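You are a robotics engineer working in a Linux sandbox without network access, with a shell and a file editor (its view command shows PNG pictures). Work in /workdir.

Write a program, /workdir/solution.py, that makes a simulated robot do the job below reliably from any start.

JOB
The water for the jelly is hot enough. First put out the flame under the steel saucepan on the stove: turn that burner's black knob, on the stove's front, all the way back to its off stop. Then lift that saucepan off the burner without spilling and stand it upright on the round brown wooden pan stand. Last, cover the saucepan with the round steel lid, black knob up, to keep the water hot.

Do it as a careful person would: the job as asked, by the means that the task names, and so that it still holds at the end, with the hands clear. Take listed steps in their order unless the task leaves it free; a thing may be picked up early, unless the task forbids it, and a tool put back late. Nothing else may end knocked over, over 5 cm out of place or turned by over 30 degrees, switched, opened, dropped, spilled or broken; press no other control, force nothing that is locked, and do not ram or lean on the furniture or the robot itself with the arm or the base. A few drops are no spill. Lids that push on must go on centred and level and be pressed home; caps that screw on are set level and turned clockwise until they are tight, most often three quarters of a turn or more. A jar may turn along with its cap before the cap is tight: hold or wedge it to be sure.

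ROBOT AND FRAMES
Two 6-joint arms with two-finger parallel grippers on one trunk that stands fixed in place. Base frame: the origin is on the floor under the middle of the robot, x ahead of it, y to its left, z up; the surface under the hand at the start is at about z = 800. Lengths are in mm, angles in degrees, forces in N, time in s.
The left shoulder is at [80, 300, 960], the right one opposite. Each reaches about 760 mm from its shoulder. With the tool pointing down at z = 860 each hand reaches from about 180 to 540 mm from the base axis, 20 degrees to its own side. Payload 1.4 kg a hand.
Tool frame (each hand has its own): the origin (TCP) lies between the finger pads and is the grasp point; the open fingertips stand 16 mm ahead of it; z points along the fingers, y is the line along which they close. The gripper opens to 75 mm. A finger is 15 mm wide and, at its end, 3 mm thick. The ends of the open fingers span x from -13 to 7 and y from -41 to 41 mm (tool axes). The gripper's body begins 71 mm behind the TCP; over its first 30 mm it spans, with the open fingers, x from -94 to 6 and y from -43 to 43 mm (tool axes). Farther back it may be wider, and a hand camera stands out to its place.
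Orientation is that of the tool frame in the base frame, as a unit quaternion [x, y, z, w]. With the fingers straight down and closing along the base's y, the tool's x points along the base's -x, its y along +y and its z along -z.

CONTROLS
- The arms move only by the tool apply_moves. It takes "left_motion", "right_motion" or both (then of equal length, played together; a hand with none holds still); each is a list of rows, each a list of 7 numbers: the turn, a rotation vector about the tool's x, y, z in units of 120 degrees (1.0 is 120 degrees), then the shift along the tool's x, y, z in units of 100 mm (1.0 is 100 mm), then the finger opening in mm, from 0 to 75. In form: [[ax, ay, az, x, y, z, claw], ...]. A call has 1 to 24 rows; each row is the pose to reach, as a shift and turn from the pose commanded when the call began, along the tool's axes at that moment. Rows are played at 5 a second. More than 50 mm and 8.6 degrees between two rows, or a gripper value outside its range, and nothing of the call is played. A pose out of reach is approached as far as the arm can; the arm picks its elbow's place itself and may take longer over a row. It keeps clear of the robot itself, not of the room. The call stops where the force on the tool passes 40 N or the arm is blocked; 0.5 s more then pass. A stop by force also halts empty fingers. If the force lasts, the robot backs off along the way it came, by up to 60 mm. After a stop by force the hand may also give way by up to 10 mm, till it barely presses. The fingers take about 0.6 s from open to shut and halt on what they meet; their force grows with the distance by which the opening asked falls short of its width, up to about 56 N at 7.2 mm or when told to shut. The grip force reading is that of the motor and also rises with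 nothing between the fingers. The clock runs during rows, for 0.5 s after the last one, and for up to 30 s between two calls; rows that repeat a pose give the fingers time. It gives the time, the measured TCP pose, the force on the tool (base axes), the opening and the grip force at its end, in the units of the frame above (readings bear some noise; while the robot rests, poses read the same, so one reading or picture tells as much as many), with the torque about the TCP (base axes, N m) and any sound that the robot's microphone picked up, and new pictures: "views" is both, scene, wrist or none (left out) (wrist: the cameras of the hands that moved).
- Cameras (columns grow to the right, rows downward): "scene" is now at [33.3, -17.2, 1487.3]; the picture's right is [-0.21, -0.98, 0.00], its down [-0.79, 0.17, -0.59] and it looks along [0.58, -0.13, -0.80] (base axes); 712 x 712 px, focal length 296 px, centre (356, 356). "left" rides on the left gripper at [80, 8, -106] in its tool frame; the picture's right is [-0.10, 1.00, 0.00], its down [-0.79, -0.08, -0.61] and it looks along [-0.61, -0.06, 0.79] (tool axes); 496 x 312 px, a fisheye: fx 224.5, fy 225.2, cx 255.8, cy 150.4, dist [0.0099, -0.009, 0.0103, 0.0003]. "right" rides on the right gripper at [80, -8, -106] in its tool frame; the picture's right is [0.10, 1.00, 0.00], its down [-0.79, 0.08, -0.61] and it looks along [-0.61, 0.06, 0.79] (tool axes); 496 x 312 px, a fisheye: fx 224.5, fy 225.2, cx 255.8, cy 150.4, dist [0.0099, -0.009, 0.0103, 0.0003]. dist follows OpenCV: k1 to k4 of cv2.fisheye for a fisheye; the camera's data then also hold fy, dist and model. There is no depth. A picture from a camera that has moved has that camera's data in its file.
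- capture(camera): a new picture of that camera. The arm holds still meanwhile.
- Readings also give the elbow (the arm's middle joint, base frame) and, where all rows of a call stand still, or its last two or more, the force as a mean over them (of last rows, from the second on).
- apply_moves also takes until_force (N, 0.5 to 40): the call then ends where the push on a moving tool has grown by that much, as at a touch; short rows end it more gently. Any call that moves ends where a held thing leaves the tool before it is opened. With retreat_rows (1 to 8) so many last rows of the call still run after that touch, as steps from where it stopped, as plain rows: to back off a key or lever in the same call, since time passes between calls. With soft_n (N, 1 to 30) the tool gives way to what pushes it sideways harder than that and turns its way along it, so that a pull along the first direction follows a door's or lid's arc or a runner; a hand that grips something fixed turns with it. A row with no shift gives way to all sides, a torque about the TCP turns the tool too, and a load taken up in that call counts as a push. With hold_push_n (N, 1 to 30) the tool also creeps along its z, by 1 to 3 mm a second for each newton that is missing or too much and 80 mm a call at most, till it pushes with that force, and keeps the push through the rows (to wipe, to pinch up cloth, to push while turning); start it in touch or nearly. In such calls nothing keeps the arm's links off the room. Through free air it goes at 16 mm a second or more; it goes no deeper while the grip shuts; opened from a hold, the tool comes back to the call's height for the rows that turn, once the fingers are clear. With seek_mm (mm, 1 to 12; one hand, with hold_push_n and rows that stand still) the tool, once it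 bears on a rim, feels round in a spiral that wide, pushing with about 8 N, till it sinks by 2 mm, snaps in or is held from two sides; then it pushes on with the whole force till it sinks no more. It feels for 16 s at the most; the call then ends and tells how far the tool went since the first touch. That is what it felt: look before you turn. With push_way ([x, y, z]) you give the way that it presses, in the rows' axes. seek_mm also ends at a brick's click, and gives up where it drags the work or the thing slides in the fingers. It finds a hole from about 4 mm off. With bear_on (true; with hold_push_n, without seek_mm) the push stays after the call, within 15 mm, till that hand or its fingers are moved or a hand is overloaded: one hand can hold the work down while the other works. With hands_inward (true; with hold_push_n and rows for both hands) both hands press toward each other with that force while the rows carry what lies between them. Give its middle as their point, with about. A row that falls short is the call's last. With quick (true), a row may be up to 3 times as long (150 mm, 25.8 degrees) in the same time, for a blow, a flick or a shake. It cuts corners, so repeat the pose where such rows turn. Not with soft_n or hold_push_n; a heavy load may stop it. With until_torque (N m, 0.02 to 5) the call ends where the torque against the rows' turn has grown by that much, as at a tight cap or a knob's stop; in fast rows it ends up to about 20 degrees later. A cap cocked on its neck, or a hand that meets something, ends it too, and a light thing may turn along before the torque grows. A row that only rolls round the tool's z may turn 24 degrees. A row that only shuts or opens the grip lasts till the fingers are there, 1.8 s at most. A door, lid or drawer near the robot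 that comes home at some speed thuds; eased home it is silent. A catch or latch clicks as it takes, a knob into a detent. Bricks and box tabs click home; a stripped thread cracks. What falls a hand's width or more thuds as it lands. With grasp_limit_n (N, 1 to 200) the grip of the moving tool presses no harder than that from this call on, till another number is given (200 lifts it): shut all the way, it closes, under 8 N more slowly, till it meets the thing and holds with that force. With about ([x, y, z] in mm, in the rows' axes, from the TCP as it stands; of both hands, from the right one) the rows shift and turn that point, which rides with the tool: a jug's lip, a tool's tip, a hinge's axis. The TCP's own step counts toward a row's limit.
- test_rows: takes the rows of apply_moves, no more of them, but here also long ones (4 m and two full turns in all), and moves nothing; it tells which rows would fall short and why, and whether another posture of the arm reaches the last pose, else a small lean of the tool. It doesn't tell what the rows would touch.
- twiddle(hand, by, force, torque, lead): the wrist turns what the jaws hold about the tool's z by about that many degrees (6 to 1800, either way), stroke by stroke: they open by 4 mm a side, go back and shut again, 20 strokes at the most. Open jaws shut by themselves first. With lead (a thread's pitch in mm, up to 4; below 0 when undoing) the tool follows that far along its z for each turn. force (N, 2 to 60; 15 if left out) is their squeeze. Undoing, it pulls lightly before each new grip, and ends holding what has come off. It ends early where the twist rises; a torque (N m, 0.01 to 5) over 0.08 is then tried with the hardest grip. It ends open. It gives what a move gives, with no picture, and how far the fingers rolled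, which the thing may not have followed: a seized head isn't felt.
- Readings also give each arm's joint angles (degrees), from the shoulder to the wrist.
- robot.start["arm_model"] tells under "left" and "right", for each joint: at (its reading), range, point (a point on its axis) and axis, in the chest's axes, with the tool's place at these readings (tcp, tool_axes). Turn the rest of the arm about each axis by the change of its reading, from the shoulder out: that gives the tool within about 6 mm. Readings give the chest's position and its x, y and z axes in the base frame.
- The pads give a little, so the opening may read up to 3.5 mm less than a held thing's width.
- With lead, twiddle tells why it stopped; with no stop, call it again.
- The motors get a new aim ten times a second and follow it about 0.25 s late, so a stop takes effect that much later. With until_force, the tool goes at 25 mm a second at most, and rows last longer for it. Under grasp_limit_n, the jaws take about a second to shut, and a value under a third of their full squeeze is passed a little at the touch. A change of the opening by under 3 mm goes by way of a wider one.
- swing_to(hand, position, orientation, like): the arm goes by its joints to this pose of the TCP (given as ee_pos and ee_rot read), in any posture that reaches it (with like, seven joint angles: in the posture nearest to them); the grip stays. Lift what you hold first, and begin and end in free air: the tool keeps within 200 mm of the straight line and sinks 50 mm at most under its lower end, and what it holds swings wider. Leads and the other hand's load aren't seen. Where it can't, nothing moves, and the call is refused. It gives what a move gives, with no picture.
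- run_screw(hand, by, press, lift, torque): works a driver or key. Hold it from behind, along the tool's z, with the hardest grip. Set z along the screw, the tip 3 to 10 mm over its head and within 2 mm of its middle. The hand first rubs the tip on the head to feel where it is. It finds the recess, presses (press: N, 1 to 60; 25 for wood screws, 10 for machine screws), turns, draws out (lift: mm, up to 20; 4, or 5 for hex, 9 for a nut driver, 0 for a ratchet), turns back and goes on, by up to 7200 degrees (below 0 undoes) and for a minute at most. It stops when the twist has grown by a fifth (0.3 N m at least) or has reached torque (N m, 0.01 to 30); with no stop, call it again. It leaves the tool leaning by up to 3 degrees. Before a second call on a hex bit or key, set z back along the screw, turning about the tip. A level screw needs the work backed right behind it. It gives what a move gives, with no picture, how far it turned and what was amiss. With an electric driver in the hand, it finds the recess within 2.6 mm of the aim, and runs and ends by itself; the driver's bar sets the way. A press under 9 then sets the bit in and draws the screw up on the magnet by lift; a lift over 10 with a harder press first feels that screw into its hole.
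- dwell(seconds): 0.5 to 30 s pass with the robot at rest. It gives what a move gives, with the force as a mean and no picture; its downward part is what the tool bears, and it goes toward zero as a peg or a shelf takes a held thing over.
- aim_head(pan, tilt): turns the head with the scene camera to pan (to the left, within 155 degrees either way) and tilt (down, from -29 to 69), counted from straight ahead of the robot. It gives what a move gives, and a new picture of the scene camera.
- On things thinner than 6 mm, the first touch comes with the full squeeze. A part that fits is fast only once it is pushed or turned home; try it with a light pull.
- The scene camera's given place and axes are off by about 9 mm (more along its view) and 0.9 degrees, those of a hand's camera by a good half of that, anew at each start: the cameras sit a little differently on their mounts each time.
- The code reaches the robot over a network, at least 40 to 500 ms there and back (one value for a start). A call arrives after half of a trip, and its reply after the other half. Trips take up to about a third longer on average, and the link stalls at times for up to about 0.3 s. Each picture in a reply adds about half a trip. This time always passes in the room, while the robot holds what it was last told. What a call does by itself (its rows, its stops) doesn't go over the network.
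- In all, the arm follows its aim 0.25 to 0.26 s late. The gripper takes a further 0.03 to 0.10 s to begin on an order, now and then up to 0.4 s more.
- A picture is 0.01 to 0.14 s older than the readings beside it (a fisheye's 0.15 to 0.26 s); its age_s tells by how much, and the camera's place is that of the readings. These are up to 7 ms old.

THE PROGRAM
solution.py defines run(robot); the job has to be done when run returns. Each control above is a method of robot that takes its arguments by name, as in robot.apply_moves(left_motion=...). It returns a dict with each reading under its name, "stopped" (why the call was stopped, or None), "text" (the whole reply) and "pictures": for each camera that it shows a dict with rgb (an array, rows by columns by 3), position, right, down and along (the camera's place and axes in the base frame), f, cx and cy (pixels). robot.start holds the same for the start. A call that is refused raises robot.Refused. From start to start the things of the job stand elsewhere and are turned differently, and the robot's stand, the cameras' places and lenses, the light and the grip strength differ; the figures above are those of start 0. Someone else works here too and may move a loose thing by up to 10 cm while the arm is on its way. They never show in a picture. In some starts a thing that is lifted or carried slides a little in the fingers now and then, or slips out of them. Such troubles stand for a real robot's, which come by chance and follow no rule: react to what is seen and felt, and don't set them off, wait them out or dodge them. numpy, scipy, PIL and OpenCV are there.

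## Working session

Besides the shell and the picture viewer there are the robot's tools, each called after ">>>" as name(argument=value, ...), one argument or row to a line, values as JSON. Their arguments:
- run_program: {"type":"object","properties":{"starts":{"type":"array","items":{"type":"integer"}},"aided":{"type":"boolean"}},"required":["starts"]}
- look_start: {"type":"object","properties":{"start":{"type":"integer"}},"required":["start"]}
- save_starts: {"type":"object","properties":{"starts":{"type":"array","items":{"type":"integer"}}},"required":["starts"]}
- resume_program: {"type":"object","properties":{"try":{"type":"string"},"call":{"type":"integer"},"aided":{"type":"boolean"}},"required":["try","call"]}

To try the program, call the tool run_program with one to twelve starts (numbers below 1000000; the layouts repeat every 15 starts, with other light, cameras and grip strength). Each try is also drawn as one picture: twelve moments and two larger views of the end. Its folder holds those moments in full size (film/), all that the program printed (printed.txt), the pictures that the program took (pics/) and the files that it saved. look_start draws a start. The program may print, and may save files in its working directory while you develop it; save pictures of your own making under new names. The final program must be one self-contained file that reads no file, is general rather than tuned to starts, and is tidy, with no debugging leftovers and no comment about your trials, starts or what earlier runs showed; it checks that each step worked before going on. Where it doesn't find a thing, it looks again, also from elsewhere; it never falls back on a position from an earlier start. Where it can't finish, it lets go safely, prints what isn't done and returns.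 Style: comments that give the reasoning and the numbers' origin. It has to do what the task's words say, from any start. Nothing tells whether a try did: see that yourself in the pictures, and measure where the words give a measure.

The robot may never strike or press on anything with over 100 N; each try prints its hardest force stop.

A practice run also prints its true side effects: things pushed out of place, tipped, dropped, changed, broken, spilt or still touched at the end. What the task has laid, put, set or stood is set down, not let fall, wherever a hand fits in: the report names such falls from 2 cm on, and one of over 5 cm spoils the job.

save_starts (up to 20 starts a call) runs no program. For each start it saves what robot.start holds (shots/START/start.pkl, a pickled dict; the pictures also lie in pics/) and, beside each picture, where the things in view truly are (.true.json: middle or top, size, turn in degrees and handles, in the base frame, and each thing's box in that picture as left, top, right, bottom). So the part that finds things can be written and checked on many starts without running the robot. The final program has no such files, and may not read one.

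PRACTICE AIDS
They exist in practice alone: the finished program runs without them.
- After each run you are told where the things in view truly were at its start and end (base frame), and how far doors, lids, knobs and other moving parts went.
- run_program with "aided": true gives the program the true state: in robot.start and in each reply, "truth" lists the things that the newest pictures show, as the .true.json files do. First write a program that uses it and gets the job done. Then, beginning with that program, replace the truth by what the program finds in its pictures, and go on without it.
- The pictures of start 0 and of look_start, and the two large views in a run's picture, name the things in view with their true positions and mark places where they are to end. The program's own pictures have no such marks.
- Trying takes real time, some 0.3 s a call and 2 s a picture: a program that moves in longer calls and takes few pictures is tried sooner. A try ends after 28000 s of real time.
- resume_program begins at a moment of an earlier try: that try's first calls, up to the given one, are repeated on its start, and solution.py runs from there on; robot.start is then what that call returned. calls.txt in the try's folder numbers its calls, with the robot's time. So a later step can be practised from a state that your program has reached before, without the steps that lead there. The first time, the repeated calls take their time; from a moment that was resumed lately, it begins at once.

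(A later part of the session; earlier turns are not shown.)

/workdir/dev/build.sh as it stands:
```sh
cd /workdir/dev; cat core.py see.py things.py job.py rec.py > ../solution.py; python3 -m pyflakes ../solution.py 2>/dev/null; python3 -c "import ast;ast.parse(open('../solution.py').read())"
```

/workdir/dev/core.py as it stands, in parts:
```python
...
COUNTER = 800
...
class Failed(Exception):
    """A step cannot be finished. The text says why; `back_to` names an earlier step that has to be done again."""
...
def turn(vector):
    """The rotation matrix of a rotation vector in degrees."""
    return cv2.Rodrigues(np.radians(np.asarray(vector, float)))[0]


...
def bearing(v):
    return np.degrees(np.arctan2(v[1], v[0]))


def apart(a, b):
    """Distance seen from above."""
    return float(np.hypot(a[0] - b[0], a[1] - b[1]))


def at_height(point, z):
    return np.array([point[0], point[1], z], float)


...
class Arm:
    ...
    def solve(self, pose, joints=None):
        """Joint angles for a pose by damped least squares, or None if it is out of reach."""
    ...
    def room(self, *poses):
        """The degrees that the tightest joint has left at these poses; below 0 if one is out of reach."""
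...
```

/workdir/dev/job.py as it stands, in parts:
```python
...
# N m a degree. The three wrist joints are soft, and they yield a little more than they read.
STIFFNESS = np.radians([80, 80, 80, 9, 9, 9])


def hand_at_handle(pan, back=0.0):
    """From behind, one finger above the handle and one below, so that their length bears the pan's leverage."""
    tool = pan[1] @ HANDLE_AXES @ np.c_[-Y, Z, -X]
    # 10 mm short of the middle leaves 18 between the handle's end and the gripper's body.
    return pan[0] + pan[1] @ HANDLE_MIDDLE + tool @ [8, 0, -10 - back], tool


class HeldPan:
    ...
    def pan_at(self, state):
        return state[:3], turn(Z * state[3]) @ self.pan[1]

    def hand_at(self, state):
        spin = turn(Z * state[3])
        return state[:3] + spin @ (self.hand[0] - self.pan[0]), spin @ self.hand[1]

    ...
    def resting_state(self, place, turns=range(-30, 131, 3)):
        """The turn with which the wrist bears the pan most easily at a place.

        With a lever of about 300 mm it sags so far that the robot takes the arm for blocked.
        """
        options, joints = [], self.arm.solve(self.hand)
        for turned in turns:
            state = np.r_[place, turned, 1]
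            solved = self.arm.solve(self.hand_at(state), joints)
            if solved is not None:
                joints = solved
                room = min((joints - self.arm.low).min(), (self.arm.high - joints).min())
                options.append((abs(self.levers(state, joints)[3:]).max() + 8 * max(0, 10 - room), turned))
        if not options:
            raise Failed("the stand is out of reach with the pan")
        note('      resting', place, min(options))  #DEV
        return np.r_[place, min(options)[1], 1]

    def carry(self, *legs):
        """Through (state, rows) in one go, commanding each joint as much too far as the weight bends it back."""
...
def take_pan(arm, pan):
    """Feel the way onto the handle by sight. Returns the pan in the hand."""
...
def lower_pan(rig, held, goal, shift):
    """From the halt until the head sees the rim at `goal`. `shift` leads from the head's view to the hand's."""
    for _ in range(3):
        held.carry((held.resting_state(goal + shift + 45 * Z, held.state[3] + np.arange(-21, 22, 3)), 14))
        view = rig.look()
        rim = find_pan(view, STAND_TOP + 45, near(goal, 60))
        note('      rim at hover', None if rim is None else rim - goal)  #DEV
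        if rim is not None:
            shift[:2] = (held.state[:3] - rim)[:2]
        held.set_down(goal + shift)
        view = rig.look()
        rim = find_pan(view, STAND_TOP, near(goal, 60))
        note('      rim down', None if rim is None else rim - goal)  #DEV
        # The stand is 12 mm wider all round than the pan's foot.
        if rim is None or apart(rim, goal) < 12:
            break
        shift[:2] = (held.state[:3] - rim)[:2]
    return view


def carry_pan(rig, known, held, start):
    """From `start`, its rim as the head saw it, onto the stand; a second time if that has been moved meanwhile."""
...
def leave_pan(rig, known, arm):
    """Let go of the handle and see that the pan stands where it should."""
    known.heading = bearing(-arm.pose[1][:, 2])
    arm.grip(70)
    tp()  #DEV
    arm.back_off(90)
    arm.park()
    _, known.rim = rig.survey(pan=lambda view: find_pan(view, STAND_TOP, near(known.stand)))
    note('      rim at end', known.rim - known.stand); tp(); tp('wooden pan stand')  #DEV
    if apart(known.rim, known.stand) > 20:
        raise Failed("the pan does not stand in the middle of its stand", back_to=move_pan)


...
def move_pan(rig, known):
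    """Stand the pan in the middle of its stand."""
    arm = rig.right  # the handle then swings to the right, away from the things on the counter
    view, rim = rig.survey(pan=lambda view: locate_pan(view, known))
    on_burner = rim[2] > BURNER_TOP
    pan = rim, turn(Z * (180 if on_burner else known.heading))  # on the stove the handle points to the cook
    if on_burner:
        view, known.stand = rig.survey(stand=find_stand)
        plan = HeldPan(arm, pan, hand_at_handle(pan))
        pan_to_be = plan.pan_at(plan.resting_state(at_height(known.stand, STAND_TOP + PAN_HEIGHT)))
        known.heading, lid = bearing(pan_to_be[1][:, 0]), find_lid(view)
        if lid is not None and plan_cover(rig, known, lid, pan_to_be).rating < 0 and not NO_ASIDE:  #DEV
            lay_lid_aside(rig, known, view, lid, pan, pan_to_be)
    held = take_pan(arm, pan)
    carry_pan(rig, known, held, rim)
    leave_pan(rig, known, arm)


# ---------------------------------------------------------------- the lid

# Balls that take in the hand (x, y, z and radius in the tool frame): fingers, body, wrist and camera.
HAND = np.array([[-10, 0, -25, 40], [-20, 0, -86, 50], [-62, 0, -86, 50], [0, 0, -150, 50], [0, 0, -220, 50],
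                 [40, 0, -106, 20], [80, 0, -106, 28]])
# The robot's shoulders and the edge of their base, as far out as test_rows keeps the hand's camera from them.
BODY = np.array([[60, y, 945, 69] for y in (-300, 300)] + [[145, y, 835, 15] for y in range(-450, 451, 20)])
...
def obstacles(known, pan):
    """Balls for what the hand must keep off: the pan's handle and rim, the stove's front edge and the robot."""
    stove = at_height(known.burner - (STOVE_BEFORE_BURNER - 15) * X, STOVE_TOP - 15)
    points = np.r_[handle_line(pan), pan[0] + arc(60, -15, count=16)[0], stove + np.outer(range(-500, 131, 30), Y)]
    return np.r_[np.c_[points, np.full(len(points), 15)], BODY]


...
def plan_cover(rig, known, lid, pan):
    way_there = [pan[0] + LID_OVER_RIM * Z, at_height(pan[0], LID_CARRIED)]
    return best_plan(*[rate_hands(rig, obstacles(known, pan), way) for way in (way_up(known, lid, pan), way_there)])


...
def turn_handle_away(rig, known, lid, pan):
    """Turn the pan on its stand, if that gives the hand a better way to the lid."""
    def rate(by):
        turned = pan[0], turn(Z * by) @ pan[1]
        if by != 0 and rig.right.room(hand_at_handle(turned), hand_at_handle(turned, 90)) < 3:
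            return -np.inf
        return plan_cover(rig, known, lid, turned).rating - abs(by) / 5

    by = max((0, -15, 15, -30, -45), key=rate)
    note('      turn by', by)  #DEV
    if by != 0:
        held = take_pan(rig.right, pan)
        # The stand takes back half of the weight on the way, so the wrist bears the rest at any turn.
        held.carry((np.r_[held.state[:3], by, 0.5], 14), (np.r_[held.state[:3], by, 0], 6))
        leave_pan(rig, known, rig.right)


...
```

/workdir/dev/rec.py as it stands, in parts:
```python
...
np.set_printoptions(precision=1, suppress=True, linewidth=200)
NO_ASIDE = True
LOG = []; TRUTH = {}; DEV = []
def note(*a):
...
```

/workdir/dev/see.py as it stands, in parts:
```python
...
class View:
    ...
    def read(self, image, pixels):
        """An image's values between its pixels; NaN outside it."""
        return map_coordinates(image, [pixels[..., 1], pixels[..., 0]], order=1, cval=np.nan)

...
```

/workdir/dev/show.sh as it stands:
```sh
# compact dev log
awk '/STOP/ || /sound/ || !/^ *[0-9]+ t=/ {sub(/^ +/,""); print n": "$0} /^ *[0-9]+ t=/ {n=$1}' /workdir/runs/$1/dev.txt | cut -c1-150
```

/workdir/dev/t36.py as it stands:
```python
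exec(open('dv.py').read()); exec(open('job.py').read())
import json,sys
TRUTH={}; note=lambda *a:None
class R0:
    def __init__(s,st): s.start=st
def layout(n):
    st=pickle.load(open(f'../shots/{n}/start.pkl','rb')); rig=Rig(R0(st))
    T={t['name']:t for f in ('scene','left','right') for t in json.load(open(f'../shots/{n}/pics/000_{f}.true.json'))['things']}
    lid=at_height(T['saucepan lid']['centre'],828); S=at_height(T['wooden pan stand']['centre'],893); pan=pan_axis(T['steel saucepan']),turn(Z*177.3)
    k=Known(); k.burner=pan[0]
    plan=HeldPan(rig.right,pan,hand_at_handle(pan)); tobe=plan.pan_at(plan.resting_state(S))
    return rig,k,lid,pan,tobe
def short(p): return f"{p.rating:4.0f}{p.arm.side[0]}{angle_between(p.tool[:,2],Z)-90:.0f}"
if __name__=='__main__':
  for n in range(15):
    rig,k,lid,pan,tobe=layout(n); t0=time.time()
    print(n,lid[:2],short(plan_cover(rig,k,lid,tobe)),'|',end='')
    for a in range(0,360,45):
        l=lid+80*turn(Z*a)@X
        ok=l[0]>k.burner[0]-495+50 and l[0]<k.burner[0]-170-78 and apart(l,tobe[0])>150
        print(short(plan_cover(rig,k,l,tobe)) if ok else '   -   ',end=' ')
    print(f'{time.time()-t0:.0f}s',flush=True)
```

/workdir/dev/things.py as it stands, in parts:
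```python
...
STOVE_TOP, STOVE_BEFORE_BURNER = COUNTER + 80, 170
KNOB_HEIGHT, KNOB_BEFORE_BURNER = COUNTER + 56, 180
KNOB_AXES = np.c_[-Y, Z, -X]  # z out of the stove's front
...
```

View /workdir/dev/img/a.png

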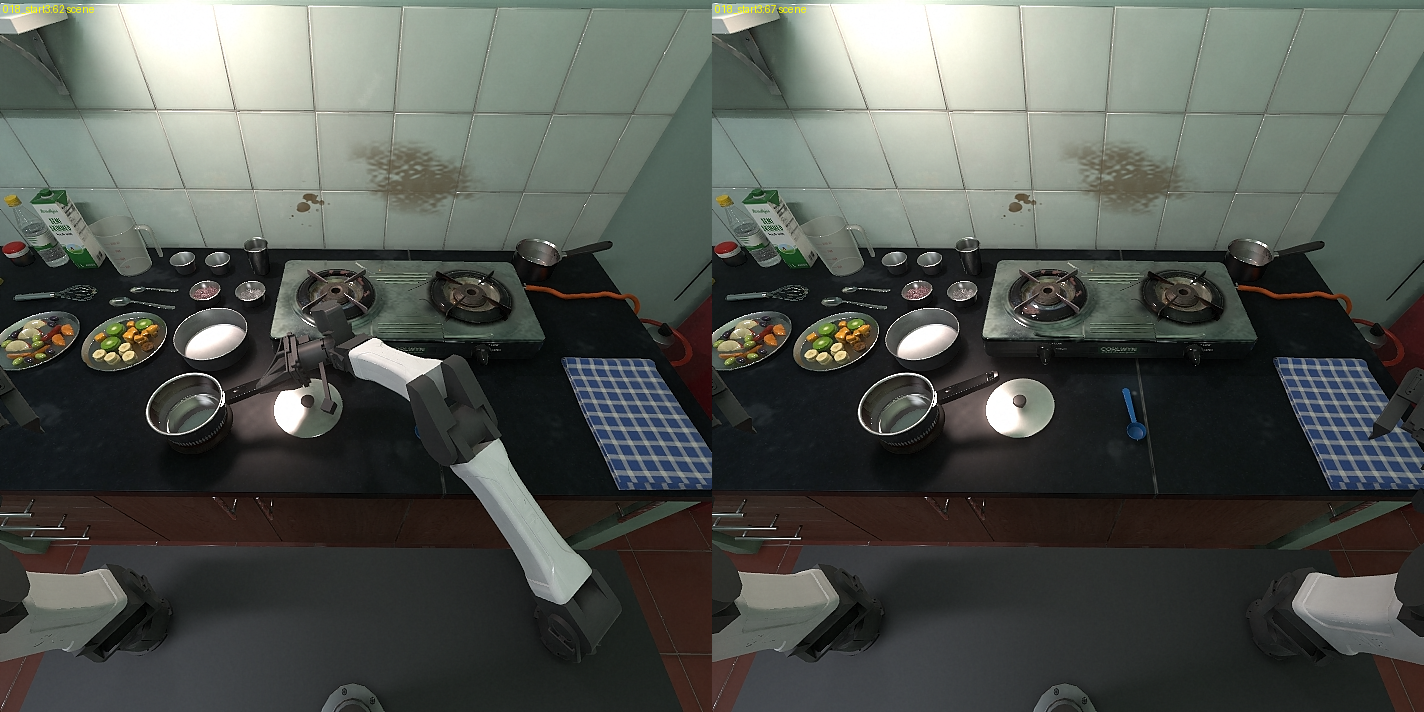

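```bash
cd /workdir/dev; cat > t40.py <<'E'
__name__='x'; exec(open('t36.py').read())
def box_gap(hand,pts,lo,hi):
    q=(pts-hand[0])@hand[1]; d=np.maximum(np.maximum(lo-q,q-hi),0); return np.linalg.norm(d,axis=1).min()
def gap(hand,pts):
    q=(pts-hand[0])@hand[1]
    return min(box_gap(hand,pts,np.array([-94,-43,-101]),np.array([6,43,-71])),box_gap(hand,pts,np.array([-60,-43,-71]),np.array([6,43,-35])),
       *[np.linalg.norm(q-b[:3],axis=1).min()-b[3] for b in np.array([[-44,0,-131,45],[-90,0,-166,40],[-44,0,-240,45]])])
for n in range(15):
    rig,k,lid,pan,tobe=layout(n)
    kn=at_height(k.burner-180*X,856)
    knobs=np.array([kn+[-dx,dy+y,z] for y in (0,-355) for dx in (0,12,24) for dy,z in ((0,22),(0,0),(12,15),(-12,15))])
    stove=at_height(k.burner-170*X,880)+np.outer(range(-500,131,10),Y)
    s=''
    for side,up in ((0,0),(0.35,0.1)):
        for back in (0,45,90,150):
            p,t=hand_at_handle(tobe,back); p=p+side*back*t[:,0]+up*back*Z
            s+=f'{gap((p,t),knobs):4.0f}/{gap((p,t),stove):3.0f}'
        s+=' | '
    print(f'{n:2d}',round(bearing(tobe[1][:,0])),s)
E
python3 t40.py
```

```text
 0 -93   96/113 102/120 122/128 163/138 |   96/113 118/136 151/159 205/190 | 
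 1 -114  237/264 252/283 268/301 296/326 |  237/264 267/297 298/331 343/376 | 
 2 -87  105/116  95/119  99/123 108/129 |  105/116 110/135 128/154 162/180 | 
 3 -78   32/ 35  26/ 36  29/ 36  51/ 43 |   32/ 35  31/ 51  45/ 65  94/ 84 | 
 4 -117  199/219 212/240 228/261 257/288 |  199/219 227/254 258/290 304/337 | 
 5 -105   86/ 99  91/111 100/124 111/142 |   86/ 99 106/127 133/156 163/195 | 
 6 -87  102/105  89/108  88/113  97/119 |  102/105 103/124 117/144 150/170 | 
 7 -87   53/ 71  66/ 76  98/ 82 115/ 89 |   53/ 71  80/ 91 121/111 156/138 | 
 8 -102  181/191 180/203 185/215 203/231 |  181/191 196/219 217/247 256/285 | 
 9 -93   47/ 61  78/ 69 111/ 74 103/ 83 |   47/ 61  92/ 84 133/107 139/136 | 
10 -87  116/122 132/125 156/128 134/134 |  116/122 146/141 183/160 177/185 | 
11 -87   89/ 84 120/ 89 116/ 94  99/102 |   89/ 84 131/104 141/124 138/151 | 
12 -96  156/137 150/145 140/154 140/166 |  156/137 164/162 170/186 192/219 | 
13 -90  122/ 97 102/103  91/109  97/118 |  122/ 97 115/118 119/140 144/168 | 
14 -102  131/116 120/129 118/139 133/154 |  131/116 135/144 149/171 183/207 | 
```

```bash
cd /workdir/dev; python3 - <<'E'
def sub(f,a,b):
    s=open(f).read(); assert s.count(a)==1,(f,a,s.count(a)); open(f,'w').write(s.replace(a,b))
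sub('job.py','''    if apart(known.rim, known.stand) > 20:
        raise Failed("the pan does not stand in the middle of its stand", back_to=move_pan)
''','')
sub('job.py','''    """Let go of the handle and see that the pan stands where it should."""''','''    """Let go of the handle and see where the pan stands."""''')
sub('job.py','''    carry_pan(rig, known, held, rim)
    leave_pan(rig, known, arm)
''','''    carry_pan(rig, known, held, rim)
    leave_pan(rig, known, arm)
    # A pan that hung aslant in the fingers shifts as it settles. Taken where it stands, it hangs level.
    if apart(known.rim, known.stand) > STAND_MARGIN:
        held = take_pan(arm, (known.rim, turn(Z * known.heading)))
        lower_pan(rig, held, at_height(known.stand, known.rim[2]), held.state[:3] - known.rim)
        leave_pan(rig, known, arm)
    if apart(known.rim, known.stand) > 20:
        raise Failed("the pan does not stand in the middle of its stand")
''')
sub('job.py','''        # The stand is 12 mm wider all round than the pan's foot.
        if rim is None or apart(rim, goal) < 12:''','''        if rim is None or apart(rim, goal) < STAND_MARGIN:''')
sub('job.py','''STIFFNESS = np.radians([80, 80, 80, 9, 9, 9])
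''','''STIFFNESS = np.radians([80, 80, 80, 9, 9, 9])
STAND_MARGIN = 12  # by so much the stand is wider all round than the pan's foot
LAST_HEADING = -87  # of the handle on the stand; any further, and the hand's wide side comes over the stove's knobs
''')
sub('job.py','''            solved = self.arm.solve(self.hand_at(state), joints)
            if solved is not None:
                joints = solved
                room''','''            solved = self.arm.solve(self.hand_at(state), joints)
            if solved is not None and not LAST_HEADING < bearing(self.pan_at(state)[1][:, 0]) < 0:
                joints = solved
                room''')
sub('job.py','''        if by != 0 and rig.right.room(hand_at_handle(turned), hand_at_handle(turned, 90)) < 3:
            return -np.inf
''','''        room = rig.right.room(hand_at_handle(turned), hand_at_handle(turned, 90))
        if by != 0 and (room < 3 or known.heading + by > LAST_HEADING):
            return -np.inf
''')
sub('job.py','''        # The stand takes back half of the weight on the way, so the wrist bears the rest at any turn.
        held.carry((np.r_[held.state[:3], by, 0.5], 14), (np.r_[held.state[:3], by, 0], 6))
''','''        middle = held.state[:3] + at_height(known.stand - pan[0], 0)
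        # The stand takes back half of the weight on the way, so the wrist bears the rest at any turn.
        held.carry((np.r_[middle, by, 0.5], 14), (np.r_[middle, by, 0], 6))
''')
sub('job.py','''HAND = np.array([[-10, 0, -25, 40], [-20, 0, -86, 50], [-62, 0, -86, 50], [0, 0, -150, 50], [0, 0, -220, 50],
                 [40, 0, -106, 20], [80, 0, -106, 28]])''','''HAND = np.array([[-10, 0, -25, 40], [-20, 0, -86, 50], [-62, 0, -86, 50], [-30, 0, -150, 50], [-90, 0, -166, 45],
                 [-44, 0, -240, 50], [40, 0, -106, 20], [80, 0, -106, 28]])''')
sub('job.py','''the pan's handle and rim, the stove's front edge and the robot."""''','''the pan's handle and rim, the stove's edge and knobs, the robot."""''')
sub('job.py','''    return np.r_[np.c_[points, np.full(len(points), 15)], BODY]''','''    knobs = at_height(known.burner - (KNOB_BEFORE_BURNER + 5) * X, KNOB_HEIGHT) - np.outer([0, KNOB_SPACING], Y)
    return np.r_[np.c_[points, np.full(len(points), 15)], np.c_[knobs, [25, 25]], BODY]''')
sub('things.py','KNOB_HEIGHT, KNOB_BEFORE_BURNER = COUNTER + 56, 180','KNOB_HEIGHT, KNOB_BEFORE_BURNER, KNOB_SPACING = COUNTER + 56, 180, 355')
sub('job.py',''' and not NO_ASIDE:  #DEV''',':')
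sub('rec.py','NO_ASIDE = True\n','')
E
sh build.sh; python3 t36.py; for s in 5 7; do sh show.sh 018_start$s | sed -n '/rim at end/,$p' | grep -v "plan \|fit \|pan in tool" | cut -c1-120 | head -24; done
```

```text
0 [ 444. -174.]   16r50 |   -      14r50    2r40    6r40   16r50   16r50   16r50   16r50 6s
1 [ 430. -186.]   18r55 |  20r65   18r55    -       -      -8r75   18r60   20r55   20r55 4s
2 [ 400. -111.]   20l55 |  12l45   -4l40  -17l40    -       -       -      12l45    7l40 5s
3 [464. 108.]  -40l50 |   -       -     -38l75  -36l40  -11l40   11l45   18l55    -    4s
4 [ 400. -284.]   20r55 |  20r55   18r55    2r70  -25r40    -      20r65   20r55   20r55 5s
5 [ 346. -119.]  -27r40 | -41r55    -       -      20l55    -      20l55   14r50   -3r40 4s
6 [ 427. -129.]   11r45 |  11r45   11r45    1r40    6r40   19l55   11r45   11r45   11r45 6s
7 [422.  -4.]  -51l40 | -50l45  -47l50  -50l45  -13l45    5l45   18l55   12l50   -3l40 6s
8 [ 426. -167.]   19r65 |  20r55   18r55   15r60  -34r65  -14r40   20r55   20r55   20r55 6s
9 [405.  12.]  -11l40 | -61l55    -       -      20l55   20l55   20l55    5l40  -55l40 5s
10 [ 470. -107.]   14r50 |   -       -      14r50    4r40   14r50   14r50   14r50    -    4s
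11 [374. -78.]   12l50 |   7r40  -15r40  -29r40    -       -       -      16l50   14l50 4s
12 [ 467. -176.]   20r55 |   -       -      16r55   -6r40   20r55   20r55   20r55    -    4s
13 [401. -92.]   17l55 | -22l40  -59l40   -9l40    -       -       -      11l45    8l45 4s
14 [ 400. -281.]   18r55 |  18r55   18r55   18r55   18r55    -      18r55   18r55   18r55 5s
69: rim at end [ 1.1 -0.1 80. ]
69: TRUE pan axis [422.6  76.9] handle [377. -66. 907.] tilt 0 yaw -110.0 z [813.0, 928.0]
69: TRUE wooden pan stand [424.0, 79.0, 806.0] 0 [800.0, 813.0]
71: turn by 15
74: flame 0.0
82: TRUE pan axis [422.6  76.9] handle [377. -66. 907.] tilt 0 yaw -110.0 z [813.0, 928.0]
83: state [415.4  68.4 902.1  15.    0. ]
83: TRUE pan axis [419.7  79.7] handle [410. -70. 907.] tilt 0 yaw -96.0 z [813.0, 928.0]
84: TRUE pan axis [419.7  79.7] handle [410. -70. 907.] tilt 0 yaw -96.0 z [813.0, 928.0]
88: rim at end [-1.4  2.4 80. ]
88: TRUE pan axis [419.7  79.7] handle [410. -70. 907.] tilt 0 yaw -96.0 z [813.0, 928.0]
88: TRUE wooden pan stand [424.0, 79.0, 806.0] 0 [800.0, 813.0]
95: seat [423.1  83.4 895.7] [-0.8 -1.8 57. ]
98: seat [422.3  80.7 895.4] [-0.8 -2.3 56.9]
111: lid in tool [-0.3 -1.1  5.3] [-1.4 -0.6 57. ]
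111: TRUE saucepan lid [346.0, -119.0, 816.0] 0 [800.0, 833.0]
115: pan meanwhile [-1.  -0.1  0. ]
117: held [-0.7  0.7  4.7] 1.7606919424382352
117: TRUE saucepan lid [417.0, 77.0, 978.0] 0 [961.0, 996.0]
120: held [-0.8  0.7  4.6] 1.6940159008706017
120: TRUE saucepan lid [421.0, 76.0, 940.0] 1 [922.0, 957.0]
124: TRUE saucepan lid [422.0, 76.0, 908.0] 0 [891.0, 925.0]
125: TRUE saucepan lid [423.0, 76.0, 907.0] 0 [891.0, 924.0]
126: laid [ 2.3 -0.8  2.7] 0.6637902705992358
74: rim at end [-6.7  6.9 80. ]
74: TRUE pan axis [399.1 236.4] handle [413.  87. 907.] tilt 0 yaw -87.0 z [813.0, 928.0]
74: TRUE wooden pan stand [409.0, 231.0, 806.0] 0 [800.0, 813.0]
76: turn by -45
79: flame 0.0
89: TRUE pan axis [399.1 237.4] handle [413.  88. 907.] tilt 0 yaw -87.0 z [813.0, 928.0]
90: state [390.8 225.5 905.1 -45.    0. ]
90: TRUE pan axis [396.7 234.7] handle [305. 116. 907.] tilt 0 yaw -130.0 z [812.0, 929.0]
91: TRUE pan axis [396.7 234.7] handle [305. 116. 907.] tilt 0 yaw -130.0 z [813.0, 928.0]
95: rim at end [-7.4  5.  80. ]
95: TRUE pan axis [396.7 234.7] handle [305. 116. 907.] tilt 0 yaw -130.0 z [813.0, 928.0]
95: TRUE wooden pan stand [409.0, 231.0, 806.0] 0 [800.0, 813.0]
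101: seat [395.4 235.8 895.6] [ 1.2 -0.2 57. ]
103: seat [395.1 235.  895.3] [ 0.6 -0.1 57. ]
116: MISHAP the left hand does not see the lid
127: seat [394.9 234.8 895.2] [ 1.  -0.3 57. ]
129: seat [395.1 234.8 895. ] [ 0.5 -0.  57. ]
140: lid in tool [-0.2 -0.1  5.3] [ 0.3  0.5 57. ]
140: TRUE saucepan lid [521.0, -6.0, 816.0] 0 [800.0, 833.0]
144: pan meanwhile [0.  0.2 0. ]
146: held [ 0.6 -0.1  5.3] 1.6665936839574658
146: TRUE saucepan lid [397.0, 230.0, 984.0] 1 [966.0, 1002.0]
149: held [-0.  -0.1  5.7] 2.2082458212783633
149: TRUE saucepan lid [396.0, 233.0, 938.0] 0 [921.0, 954.0]
```

```bash
cd /workdir/dev; cat > t41.py <<'E'
__name__='x'; exec(open('t36.py').read())
for n in (0,2,4,6,7,10,12,13):
    rig,k,lid,pan,tobe=layout(n)
    if n==7: tobe=tobe[0],turn(Z*-130)
    print(n,k.burner[:2],lid[:2],end=' ')
    for dx,dy in ((0,0),(0,-30),(0,-60),(-20,0),(-20,-40)):
        l=at_height(k.burner+[-245+dx,dy,0],828)
        print(short(plan_cover(rig,k,l,tobe)) if apart(l,lid)<130 else '   -   ',end=' ')
    print()
E
python3 t41.py
```

```text
0 [ 765.5 -100. ] [ 444. -174.]   -5r50    3r50   16r50   10r50   16r50 
2 [ 815.5 -150. ] [ 400. -111.]    -       -       -       -       -    
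4 [765.5   0. ] [ 400. -284.]    -       -       -       -       -    
6 [ 765.5 -200. ] [ 427. -129.]   -4r45    -       -      11r45    -    
7 [765.5   0. ] [422.  -4.]   -5l55   -1l55   14l55   12l50   18l55 
10 [765.5   0. ] [ 470. -107.]   -6r50    3r50   14r50    6r50   14r50 
12 [765.5   0. ] [ 467. -176.]    -       -       4r55    -       -    
13 [ 815.5 -250. ] [401. -92.]    -       -       -       -       -    
```

>>> run_program(
  starts=[20,21,22,23,24,25,26,27],
  aided=true,
)

```text
start 20: the program ran to its end; ended at 186 s after 142 calls; force stops 0; side effects: none; picture: runs/019_start20/film.png
truly, at the start (base frame, mm): left burner knob middle [529.0, 53.0, 856.0], turned to 90.0 degrees (shut 0.0, open 140.0); steel saucepan middle [647.0, 56.0, 970.0], turned 175.0 degrees; wooden pan stand middle [424.0, 79.0, 807.0], turned -102.0 degrees; saucepan lid middle [346.0, -119.0, 816.0], turned 100.0 degrees; blue measuring spoon middle [394.0, -315.0, 808.0], turned 7.0 degrees; right burner knob middle [529.0, -302.0, 856.0], turned to 0.0 degrees (shut 0.0, open 140.0); round cake mould middle [595.0, 365.0, 829.0], turned -90.0 degrees; drip tray middle [707.0, -301.0, 884.0], turned -90.0 degrees; burner head middle [707.0, -301.0, 884.0], turned -90.0 degrees; pan support middle [707.0, -301.0, 901.0], turned -90.0 degrees; spoilt banana slice middle [584.0, 540.0, 809.0], turned 96.0 degrees; banana slice middle [546.0, 568.0, 818.0], turned -41.0 degrees; banana slice middle [546.0, 569.0, 809.0], turned -35.0 degrees; mango cube middle [604.0, 563.0, 825.0], turned -153.0 degrees; tea towel middle [398.0, -638.0, 803.0], its own corners [[231.0, -524.0, 801.0], [233.0, -529.0, 803.0], [240.0, -528.0, 804.0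], [244.0, -528.0, 806.0]], 26% lying open; mango cube middle [604.0, 561.0, 812.0], turned -151.0 degrees
truly, at the end (base frame, mm): left burner knob middle [529.0, 53.0, 856.0], turned to 0.0 degrees (shut 0.0, open 140.0); steel saucepan middle [405.0, 13.0, 871.0], turned -110.0 degrees; wooden pan stand middle [424.0, 79.0, 806.0], turned -102.0 degrees; saucepan lid middle [428.0, 75.0, 907.0], turned 126.0 degrees; tea towel middle [398.0, -638.0, 803.0], its own corners [[231.0, -524.0, 801.0], [233.0, -529.0, 803.0], [240.0, -528.0, 804.0], [244.0, -528.0, 806.0]], 26% lying open; blue measuring spoon middle [394.0, -315.0, 808.0], turned 7.0 degrees; banana slice middle [546.0, 568.0, 818.0], turned -41.0 degrees; banana slice middle [542.0, 613.0, 818.0], turned -84.0 degrees; banana slice middle [552.0, 647.0, 818.0], turned 30.0 degrees; right burner knob middle [529.0, -302.0, 856.0], turned to 0.0 degrees (shut 0.0, open 140.0); banana slice middle [577.0, 593.0, 816.0], turned -34.0 degrees; spoilt banana slice middle [584.0, 540.0, 809.0], turned 96.0 degrees; mango cube middle [604.0, 563.0, 825.0], turned -153.0 degrees; mango cube middle [604.0, 561.0, 812.0], turned -151.0 degrees; mango cube middle [608.0, 590.0, 826.0], turned 87.0 degrees; kiwi slice middle [593.0, 642.0, 813.0], turned 170.0 degrees
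truly, parts that move: left burner knob turns from 0 (shut) to 140 (open) degrees: 90 at the start, -0 to 90 on the way, 0 at the end; right burner knob turns from 0 (shut) to 140 (open) degrees: 0 at the start, 0 to 0 on the way, 0 at the end; right crockery cupboard door turns from 0 (shut) to 108 (open) degrees: 0 at the start, 0 to 0 on the way, 0 at the end
Done: the flame is out, and the pan stands covered on its stand.

start 21: the program ran to its end; ended at 194 s after 149 calls; force stops 0; side effects: none; picture: runs/019_start21/film.png
truly, at the start (base frame, mm): left burner knob middle [579.0, -197.0, 856.0], turned to 90.0 degrees (shut 0.0, open 140.0); steel saucepan middle [697.0, -194.0, 970.0], turned 175.0 degrees; wooden pan stand middle [368.0, 200.0, 807.0], turned -138.0 degrees; saucepan lid middle [427.0, -129.0, 816.0], turned 63.0 degrees; blue measuring spoon middle [444.0, -291.0, 808.0], turned 7.0 degrees; banana slice middle [596.0, 318.0, 818.0], turned -41.0 degrees; banana slice middle [596.0, 319.0, 809.0], turned -35.0 degrees; banana slice middle [592.0, 363.0, 818.0], turned -84.0 degrees; banana slice middle [593.0, 361.0, 809.0], turned -76.0 degrees; banana slice middle [602.0, 397.0, 818.0], turned 30.0 degrees; banana slice middle [627.0, 343.0, 816.0], turned -34.0 degrees; banana slice middle [623.0, 345.0, 808.0], turned -27.0 degrees; spoilt banana slice middle [634.0, 290.0, 809.0], turned 96.0 degrees; mango cube middle [654.0, 313.0, 825.0], turned -153.0 degrees; mango cube middle [658.0, 340.0, 826.0], turned 87.0 degrees; kiwi slice middle [643.0, 392.0, 813.0], turned 170.0 degrees
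truly, at the end (base frame, mm): left burner knob middle [579.0, -197.0, 856.0], turned to 0.0 degrees (shut 0.0, open 140.0); steel saucepan middle [362.0, 139.0, 871.0], turned -90.0 degrees; wooden pan stand middle [368.0, 200.0, 806.0], turned -138.0 degrees; saucepan lid middle [366.0, 206.0, 907.0], turned 76.0 degrees; blue measuring spoon middle [444.0, -291.0, 808.0], turned 7.0 degrees; right burner knob middle [579.0, -552.0, 856.0], turned to 0.0 degrees (shut 0.0, open 140.0); black grape middle [587.0, 570.0, 812.0], turned -111.0 degrees; green grape middle [582.0, 593.0, 812.0], turned -24.0 degrees; green grape middle [599.0, 548.0, 812.0], turned 82.0 degrees; banana slice middle [602.0, 397.0, 818.0], turned 30.0 degrees; black grape middle [616.0, 532.0, 812.0], turned 69.0 degrees; banana slice middle [592.0, 363.0, 818.0], turned -84.0 degrees; banana slice middle [602.0, 397.0, 809.0], turned 21.0 degrees; orange segment middle [615.0, 563.0, 812.0], turned 141.0 degrees; orange segment middle [604.0, 612.0, 811.0], turned 95.0 degrees; banana slice middle [593.0, 361.0, 809.0], turned -76.0 degrees
truly, parts that move: left burner knob turns from 0 (shut) to 140 (open) degrees: 90 at the start, -0 to 90.2 on the way, 0 at the end; right burner knob turns from 0 (shut) to 140 (open) degrees: 0 at the start, 0 to 0 on the way, 0 at the end; right crockery cupboard door turns from 0 (shut) to 108 (open) degrees: 0 at the start, 0 to 0 on the way, 0 at the end
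Mishap: the right arm stopped in row 8 (right hand): the held thing left the tool; the commanded pose is now the measured one
Done: the flame is out, and the pan stands covered on its stand.

start 22: the program ran to its end; ended at 196 s after 141 calls; force stops 0; side effects: none; picture: runs/019_start22/film.png
truly, at the start (base frame, mm): left burner knob middle [579.0, 3.0, 856.0], turned to 90.0 degrees (shut 0.0, open 140.0); steel saucepan middle [697.0, 6.0, 970.0], turned 175.0 degrees; wooden pan stand middle [409.0, 231.0, 807.0], turned 106.0 degrees; saucepan lid middle [422.0, -4.0, 816.0], turned 133.0 degrees; blue measuring spoon middle [444.0, -154.0, 808.0], turned 7.0 degrees; right burner knob middle [579.0, -352.0, 856.0], turned to 0.0 degrees (shut 0.0, open 140.0); round cake mould middle [645.0, 315.0, 829.0], turned -90.0 degrees; banana slice middle [596.0, 518.0, 818.0], turned -41.0 degrees; banana slice middle [596.0, 519.0, 809.0], turned -35.0 degrees; banana slice middle [592.0, 563.0, 818.0], turned -84.0 degrees; banana slice middle [593.0, 561.0, 809.0], turned -76.0 degrees; banana slice middle [627.0, 543.0, 816.0], turned -34.0 degrees; banana slice middle [623.0, 545.0, 808.0], turned -27.0 degrees; mango cube middle [658.0, 540.0, 826.0], turned 87.0 degrees; drip tray middle [757.0, -351.0, 884.0], turned -90.0 degrees; burner head middle [757.0, -351.0, 884.0], turned -90.0 degrees
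truly, at the end (base frame, mm): left burner knob middle [579.0, 3.0, 856.0], turned to 0.0 degrees (shut 0.0, open 140.0); steel saucepan middle [404.0, 171.0, 871.0], turned -90.0 degrees; wooden pan stand middle [409.0, 231.0, 806.0], turned 107.0 degrees; saucepan lid middle [406.0, 238.0, 907.0], turned 162.0 degrees; tea towel middle [448.0, -688.0, 803.0], its own corners [[281.0, -574.0, 801.0], [283.0, -579.0, 803.0], [290.0, -578.0, 804.0], [294.0, -578.0, 806.0]], 26% lying open; right burner knob middle [579.0, -352.0, 856.0], turned to 0.0 degrees (shut 0.0, open 140.0); banana slice middle [596.0, 518.0, 818.0], turned -41.0 degrees; banana slice middle [592.0, 563.0, 818.0], turned -84.0 degrees; banana slice middle [596.0, 519.0, 809.0], turned -35.0 degrees; banana slice middle [593.0, 561.0, 809.0], turned -76.0 degrees; banana slice middle [602.0, 597.0, 818.0], turned 30.0 degrees; banana slice middle [602.0, 597.0, 809.0], turned 21.0 degrees; banana slice middle [627.0, 543.0, 816.0], turned -34.0 degrees; spoilt banana slice middle [634.0, 490.0, 809.0], turned 96.0 degrees; mango cube middle [654.0, 513.0, 825.0], turned -153.0 degrees; kiwi slice middle [643.0, 592.0, 813.0], turned 170.0 degrees
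truly, parts that move: left burner knob turns from 0 (shut) to 140 (open) degrees: 90 at the start, -0 to 90 on the way, 0 at the end; right burner knob turns from 0 (shut) to 140 (open) degrees: 0 at the start, 0 to 0 on the way, 0 at the end; right crockery cupboard door turns from 0 (shut) to 108 (open) degrees: 0 at the start, 0 to 0 on the way, 0 at the end
Done: the flame is out, and the pan stands covered on its stand.

start 23: the program ran to its end; ended at 144 s after 112 calls; force stops 0; side effects: none; picture: runs/019_start23/film.png
truly, at the start (base frame, mm): left burner knob middle [579.0, 3.0, 856.0], turned to 90.0 degrees (shut 0.0, open 140.0); steel saucepan middle [697.0, 6.0, 970.0], turned 175.0 degrees; wooden pan stand middle [360.0, 78.0, 807.0], turned 131.0 degrees; saucepan lid middle [426.0, -167.0, 816.0], turned -86.0 degrees; blue measuring spoon middle [444.0, -330.0, 808.0], turned 7.0 degrees; right burner knob middle [579.0, -352.0, 856.0], turned to 0.0 degrees (shut 0.0, open 140.0); round cake mould middle [645.0, 315.0, 829.0], turned -90.0 degrees; banana slice middle [596.0, 518.0, 818.0], turned -41.0 degrees; banana slice middle [596.0, 519.0, 809.0], turned -35.0 degrees; banana slice middle [592.0, 563.0, 818.0], turned -84.0 degrees; banana slice middle [593.0, 561.0, 809.0], turned -76.0 degrees; banana slice middle [627.0, 543.0, 816.0], turned -34.0 degrees; banana slice middle [623.0, 545.0, 808.0], turned -27.0 degrees; mango cube middle [658.0, 540.0, 826.0], turned 87.0 degrees; drip tray middle [757.0, -351.0, 884.0], turned -90.0 degrees; burner head middle [757.0, -351.0, 884.0], turned -90.0 degrees
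truly, at the end (base frame, mm): left burner knob middle [579.0, 3.0, 856.0], turned to 0.0 degrees (shut 0.0, open 140.0); steel saucepan middle [339.0, 15.0, 871.0], turned -104.0 degrees; wooden pan stand middle [360.0, 78.0, 806.0], turned 131.0 degrees; saucepan lid middle [358.0, 81.0, 907.0], turned -55.0 degrees; blue measuring spoon middle [444.0, -330.0, 808.0], turned 7.0 degrees; tea towel middle [448.0, -688.0, 803.0], its own corners [[281.0, -574.0, 801.0], [283.0, -579.0, 803.0], [290.0, -578.0, 804.0], [294.0, -578.0, 806.0]], 26% lying open; banana slice middle [596.0, 518.0, 818.0], turned -41.0 degrees; right burner knob middle [579.0, -352.0, 856.0], turned to 0.0 degrees (shut 0.0, open 140.0); banana slice middle [592.0, 563.0, 818.0], turned -84.0 degrees; banana slice middle [593.0, 561.0, 809.0], turned -76.0 degrees; banana slice middle [602.0, 597.0, 818.0], turned 30.0 degrees; banana slice middle [627.0, 543.0, 816.0], turned -34.0 degrees; spoilt banana slice middle [634.0, 490.0, 809.0], turned 96.0 degrees; mango cube middle [654.0, 513.0, 825.0], turned -153.0 degrees; kiwi slice middle [643.0, 592.0, 813.0], turned 170.0 degrees; mango cube middle [658.0, 540.0, 826.0], turned 87.0 degrees
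truly, parts that move: left burner knob turns from 0 (shut) to 140 (open) degrees: 90 at the start, -0 to 90.2 on the way, 0 at the end; right burner knob turns from 0 (shut) to 140 (open) degrees: 0 at the start, 0 to 0 on the way, 0 at the end
Done: the flame is out, and the pan stands covered on its stand.

start 24: the program ran to its end; ended at 308 s after 186 calls; force stops 0; side effects: none; picture: runs/019_start24/film.png
truly, at the start (base frame, mm): left burner knob middle [579.0, 3.0, 856.0], turned to 90.0 degrees (shut 0.0, open 140.0); steel saucepan middle [697.0, 6.0, 970.0], turned 175.0 degrees; wooden pan stand middle [456.0, 198.0, 807.0], turned -5.0 degrees; saucepan lid middle [405.0, 12.0, 816.0], turned 168.0 degrees; blue measuring spoon middle [401.0, -232.0, 808.0], turned 7.0 degrees; right burner knob middle [579.0, -352.0, 856.0], turned to 0.0 degrees (shut 0.0, open 140.0); round cake mould middle [645.0, 315.0, 829.0], turned -90.0 degrees; banana slice middle [596.0, 518.0, 818.0], turned -41.0 degrees; banana slice middle [596.0, 519.0, 809.0], turned -35.0 degrees; banana slice middle [592.0, 563.0, 818.0], turned -84.0 degrees; banana slice middle [593.0, 561.0, 809.0], turned -76.0 degrees; banana slice middle [627.0, 543.0, 816.0], turned -34.0 degrees; mango cube middle [658.0, 540.0, 826.0], turned 87.0 degrees; drip tray middle [757.0, -351.0, 884.0], turned -90.0 degrees; burner head middle [757.0, -351.0, 884.0], turned -90.0 degrees; pan support middle [757.0, -351.0, 901.0], turned -90.0 degrees
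truly, at the end (base frame, mm): left burner knob middle [579.0, 3.0, 856.0], turned to 0.0 degrees (shut 0.0, open 140.0); steel saucepan middle [445.0, 126.0, 871.0], turned -91.0 degrees; wooden pan stand middle [456.0, 198.0, 806.0], turned -4.0 degrees; saucepan lid middle [449.0, 196.0, 907.0], turned -167.0 degrees; tea towel middle [448.0, -688.0, 803.0], its own corners [[281.0, -574.0, 801.0], [283.0, -579.0, 803.0], [290.0, -578.0, 804.0], [294.0, -578.0, 806.0]], 26% lying open; blue measuring spoon middle [401.0, -232.0, 808.0], turned 7.0 degrees; right burner knob middle [579.0, -352.0, 856.0], turned to 0.0 degrees (shut 0.0, open 140.0); banana slice middle [596.0, 518.0, 818.0], turned -41.0 degrees; banana slice middle [592.0, 563.0, 818.0], turned -84.0 degrees; banana slice middle [596.0, 519.0, 809.0], turned -35.0 degrees; banana slice middle [593.0, 561.0, 809.0], turned -76.0 degrees; banana slice middle [602.0, 597.0, 818.0], turned 30.0 degrees; banana slice middle [627.0, 543.0, 816.0], turned -34.0 degrees; spoilt banana slice middle [634.0, 490.0, 809.0], turned 96.0 degrees; mango cube middle [654.0, 513.0, 825.0], turned -153.0 degrees; kiwi slice middle [643.0, 592.0, 813.0], turned 170.0 degrees
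truly, parts that move: left burner knob turns from 0 (shut) to 140 (open) degrees: 90 at the start, -0 to 90 on the way, 0 at the end; right burner knob turns from 0 (shut) to 140 (open) degrees: 0 at the start, 0 to 0 on the way, 0 at the end; right crockery cupboard door turns from 0 (shut) to 108 (open) degrees: 0 at the start, 0 to 0 on the way, 0 at the end
While turning the knob, the right arm stopped in row 5 (right hand): the held thing left the tool; the commanded pose is now the measured one
Done: the flame is out, and the pan stands covered on its stand.

start 25: the program ran to its end; ended at 108 s after 93 calls; force stops 0; side effects: none; picture: runs/019_start25/film.png
truly, at the start (base frame, mm): left burner knob middle [579.0, 3.0, 856.0], turned to 90.0 degrees (shut 0.0, open 140.0); steel saucepan middle [697.0, 6.0, 970.0], turned 175.0 degrees; wooden pan stand middle [349.0, 198.0, 807.0], turned -13.0 degrees; saucepan lid middle [470.0, -107.0, 816.0], turned 134.0 degrees; blue measuring spoon middle [444.0, -276.0, 808.0], turned 7.0 degrees; right burner knob middle [579.0, -352.0, 856.0], turned to 0.0 degrees (shut 0.0, open 140.0); round cake mould middle [645.0, 315.0, 829.0], turned -90.0 degrees; banana slice middle [596.0, 518.0, 818.0], turned -41.0 degrees; banana slice middle [596.0, 519.0, 809.0], turned -35.0 degrees; banana slice middle [592.0, 563.0, 818.0], turned -84.0 degrees; banana slice middle [593.0, 561.0, 809.0], turned -76.0 degrees; banana slice middle [627.0, 543.0, 816.0], turned -34.0 degrees; banana slice middle [623.0, 545.0, 808.0], turned -27.0 degrees; mango cube middle [658.0, 540.0, 826.0], turned 87.0 degrees; drip tray middle [757.0, -351.0, 884.0], turned -90.0 degrees; burner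 head middle [757.0, -351.0, 884.0], turned -90.0 degrees
truly, at the end (base frame, mm): left burner knob middle [579.0, 3.0, 856.0], turned to 28.4 degrees (shut 0.0, open 140.0); steel saucepan middle [697.0, 6.0, 970.0], turned 175.0 degrees; wooden pan stand middle [349.0, 198.0, 807.0], turned -13.0 degrees; saucepan lid middle [470.0, -107.0, 816.0], turned 134.0 degrees; tea towel middle [448.0, -688.0, 803.0], its own corners [[281.0, -574.0, 801.0], [283.0, -579.0, 803.0], [290.0, -578.0, 804.0], [294.0, -578.0, 806.0]], 26% lying open; blue measuring spoon middle [444.0, -276.0, 808.0], turned 7.0 degrees; banana slice middle [596.0, 518.0, 818.0], turned -41.0 degrees; banana slice middle [592.0, 563.0, 818.0], turned -84.0 degrees; right burner knob middle [579.0, -352.0, 856.0], turned to 0.0 degrees (shut 0.0, open 140.0); banana slice middle [596.0, 519.0, 809.0], turned -35.0 degrees; banana slice middle [593.0, 561.0, 809.0], turned -76.0 degrees; banana slice middle [602.0, 597.0, 818.0], turned 30.0 degrees; banana slice middle [627.0, 543.0, 816.0], turned -34.0 degrees; banana slice middle [623.0, 545.0, 808.0], turned -27.0 degrees; spoilt banana slice middle [634.0, 490.0, 809.0], turned 96.0 degrees; mango cube middle [654.0, 513.0, 825.0], turned -153.0 degrees
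truly, parts that move: left burner knob turns from 0 (shut) to 140 (open) degrees: 90 at the start, -0 to 90 on the way, 28.4 at the end; right burner knob turns from 0 (shut) to 140 (open) degrees: 0 at the start, 0 to 0 on the way, 0 at the end
Mishap: the right arm stopped in row 1 (right hand): the held thing left the tool; the commanded pose is now the measured one
While withdrawing, the right arm cannot reach its goal
Mishap: the right arm cannot reach its goal
While withdrawing, the right arm cannot reach its goal
While withdrawing, the right arm cannot reach its goal
Mishap: the right arm cannot reach its goal
While withdrawing, the right arm cannot reach its goal
While withdrawing, the right arm cannot reach its goal
Mishap: the right arm cannot reach its goal
While withdrawing, the right arm cannot reach its goal
While withdrawing, the right arm cannot reach its goal
Mishap: the right arm cannot reach its goal
While withdrawing, the right arm cannot reach its goal
While withdrawing, the right arm cannot reach its goal
Mishap: the right arm cannot reach its goal
While withdrawing, the right arm cannot reach its goal
Not done: putting out the flame; standing the pan on its stand; covering the pan

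start 26: the program ran to its end; ended at 180 s after 112 calls; force stops 0; side effects: none; picture: runs/019_start26/film.png
truly, at the start (base frame, mm): left burner knob middle [579.0, 53.0, 856.0], turned to 90.0 degrees (shut 0.0, open 140.0); steel saucepan middle [697.0, 56.0, 970.0], turned 175.0 degrees; wooden pan stand middle [392.0, 219.0, 807.0], turned -15.0 degrees; saucepan lid middle [374.0, -78.0, 816.0], turned 82.0 degrees; blue measuring spoon middle [444.0, -255.0, 808.0], turned 7.0 degrees; right burner knob middle [579.0, -302.0, 856.0], turned to 0.0 degrees (shut 0.0, open 140.0); round cake mould middle [645.0, 365.0, 829.0], turned -90.0 degrees; banana slice middle [596.0, 568.0, 818.0], turned -41.0 degrees; tea towel middle [448.0, -638.0, 803.0], its own corners [[281.0, -524.0, 801.0], [283.0, -529.0, 803.0], [290.0, -528.0, 804.0], [294.0, -528.0, 806.0]], 26% lying open; banana slice middle [596.0, 569.0, 809.0], turned -35.0 degrees; spoilt banana slice middle [634.0, 540.0, 809.0], turned 96.0 degrees; drip tray middle [757.0, -301.0, 884.0], turned -90.0 degrees; burner head middle [757.0, -301.0, 884.0], turned -90.0 degrees; pan support middle [757.0, -301.0, 901.0], turned -90.0 degrees; mango cube middle [654.0, 563.0, 825.0], turned -153.0 degrees; mango cube middle [654.0, 561.0, 812.0], turned -151.0 degrees
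truly, at the end (base frame, mm): left burner knob middle [579.0, 53.0, 856.0], turned to 0.0 degrees (shut 0.0, open 140.0); steel saucepan middle [386.0, 151.0, 871.0], turned -90.0 degrees; wooden pan stand middle [392.0, 219.0, 806.0], turned -15.0 degrees; saucepan lid middle [389.0, 220.0, 907.0], turned 97.0 degrees; tea towel middle [448.0, -638.0, 803.0], its own corners [[281.0, -524.0, 801.0], [283.0, -529.0, 803.0], [290.0, -528.0, 804.0], [294.0, -528.0, 806.0]], 26% lying open; blue measuring spoon middle [444.0, -255.0, 808.0], turned 7.0 degrees; banana slice middle [596.0, 568.0, 818.0], turned -41.0 degrees; banana slice middle [596.0, 569.0, 809.0], turned -35.0 degrees; banana slice middle [592.0, 613.0, 818.0], turned -84.0 degrees; banana slice middle [593.0, 611.0, 809.0], turned -76.0 degrees; right burner knob middle [579.0, -302.0, 856.0], turned to 0.0 degrees (shut 0.0, open 140.0); banana slice middle [602.0, 647.0, 818.0], turned 30.0 degrees; banana slice middle [602.0, 647.0, 809.0], turned 21.0 degrees; banana slice middle [627.0, 593.0, 816.0], turned -34.0 degrees; spoilt banana slice middle [634.0, 540.0, 809.0], turned 96.0 degrees; mango cube middle [654.0, 563.0, 825.0], turned -153.0 degrees
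truly, parts that move: left burner knob turns from 0 (shut) to 140 (open) degrees: 90 at the start, -0 to 90 on the way, 0 at the end; right burner knob turns from 0 (shut) to 140 (open) degrees: 0 at the start, 0 to 0 on the way, 0 at the end; right crockery cupboard door turns from 0 (shut) to 108 (open) degrees: 0 at the start, 0 to 0 on the way, 0 at the end
Done: the flame is out, and the pan stands covered on its stand.

start 27: the program ran to its end; ended at 183 s after 117 calls; force stops 0; side effects: none; picture: runs/019_start27/film.png
truly, at the start (base frame, mm): left burner knob middle [579.0, 3.0, 856.0], turned to 90.0 degrees (shut 0.0, open 140.0); steel saucepan middle [697.0, 6.0, 970.0], turned 175.0 degrees; wooden pan stand middle [383.0, 130.0, 807.0], turned 30.0 degrees; saucepan lid middle [467.0, -176.0, 816.0], turned -4.0 degrees; blue measuring spoon middle [444.0, -323.0, 808.0], turned 7.0 degrees; right burner knob middle [579.0, -352.0, 856.0], turned to 0.0 degrees (shut 0.0, open 140.0); round cake mould middle [645.0, 315.0, 829.0], turned -90.0 degrees; banana slice middle [596.0, 518.0, 818.0], turned -41.0 degrees; banana slice middle [596.0, 519.0, 809.0], turned -35.0 degrees; banana slice middle [592.0, 563.0, 818.0], turned -84.0 degrees; banana slice middle [593.0, 561.0, 809.0], turned -76.0 degrees; banana slice middle [627.0, 543.0, 816.0], turned -34.0 degrees; mango cube middle [658.0, 540.0, 826.0], turned 87.0 degrees; mango cube middle [659.0, 540.0, 811.0], turned 85.0 degrees; banana slice middle [602.0, 597.0, 818.0], turned 30.0 degrees; drip tray middle [757.0, -351.0, 884.0], turned -90.0 degrees
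truly, at the end (base frame, mm): left burner knob middle [579.0, 3.0, 856.0], turned to 0.0 degrees (shut 0.0, open 140.0); steel saucepan middle [371.0, 66.0, 871.0], turned -99.0 degrees; wooden pan stand middle [383.0, 130.0, 806.0], turned 30.0 degrees; saucepan lid middle [385.0, 134.0, 907.0], turned 31.0 degrees; tea towel middle [448.0, -688.0, 803.0], its own corners [[281.0, -574.0, 801.0], [283.0, -579.0, 803.0], [290.0, -578.0, 804.0], [294.0, -578.0, 806.0]], 26% lying open; blue measuring spoon middle [444.0, -323.0, 808.0], turned 7.0 degrees; banana slice middle [596.0, 518.0, 818.0], turned -41.0 degrees; banana slice middle [592.0, 563.0, 818.0], turned -84.0 degrees; banana slice middle [593.0, 561.0, 809.0], turned -76.0 degrees; right burner knob middle [579.0, -352.0, 856.0], turned to 0.0 degrees (shut 0.0, open 140.0); banana slice middle [602.0, 597.0, 818.0], turned 30.0 degrees; banana slice middle [627.0, 543.0, 816.0], turned -34.0 degrees; spoilt banana slice middle [634.0, 490.0, 809.0], turned 96.0 degrees; mango cube middle [654.0, 513.0, 825.0], turned -153.0 degrees; mango cube middle [658.0, 540.0, 826.0], turned 87.0 degrees; kiwi slice middle [643.0, 592.0, 813.0], turned 170.0 degrees
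truly, parts that move: left burner knob turns from 0 (shut) to 140 (open) degrees: 90 at the start, -0 to 90.2 on the way, 0 at the end; right burner knob turns from 0 (shut) to 140 (open) degrees: 0 at the start, 0 to 0 on the way, 0 at the end
Done: the flame is out, and the pan stands covered on its stand.
```

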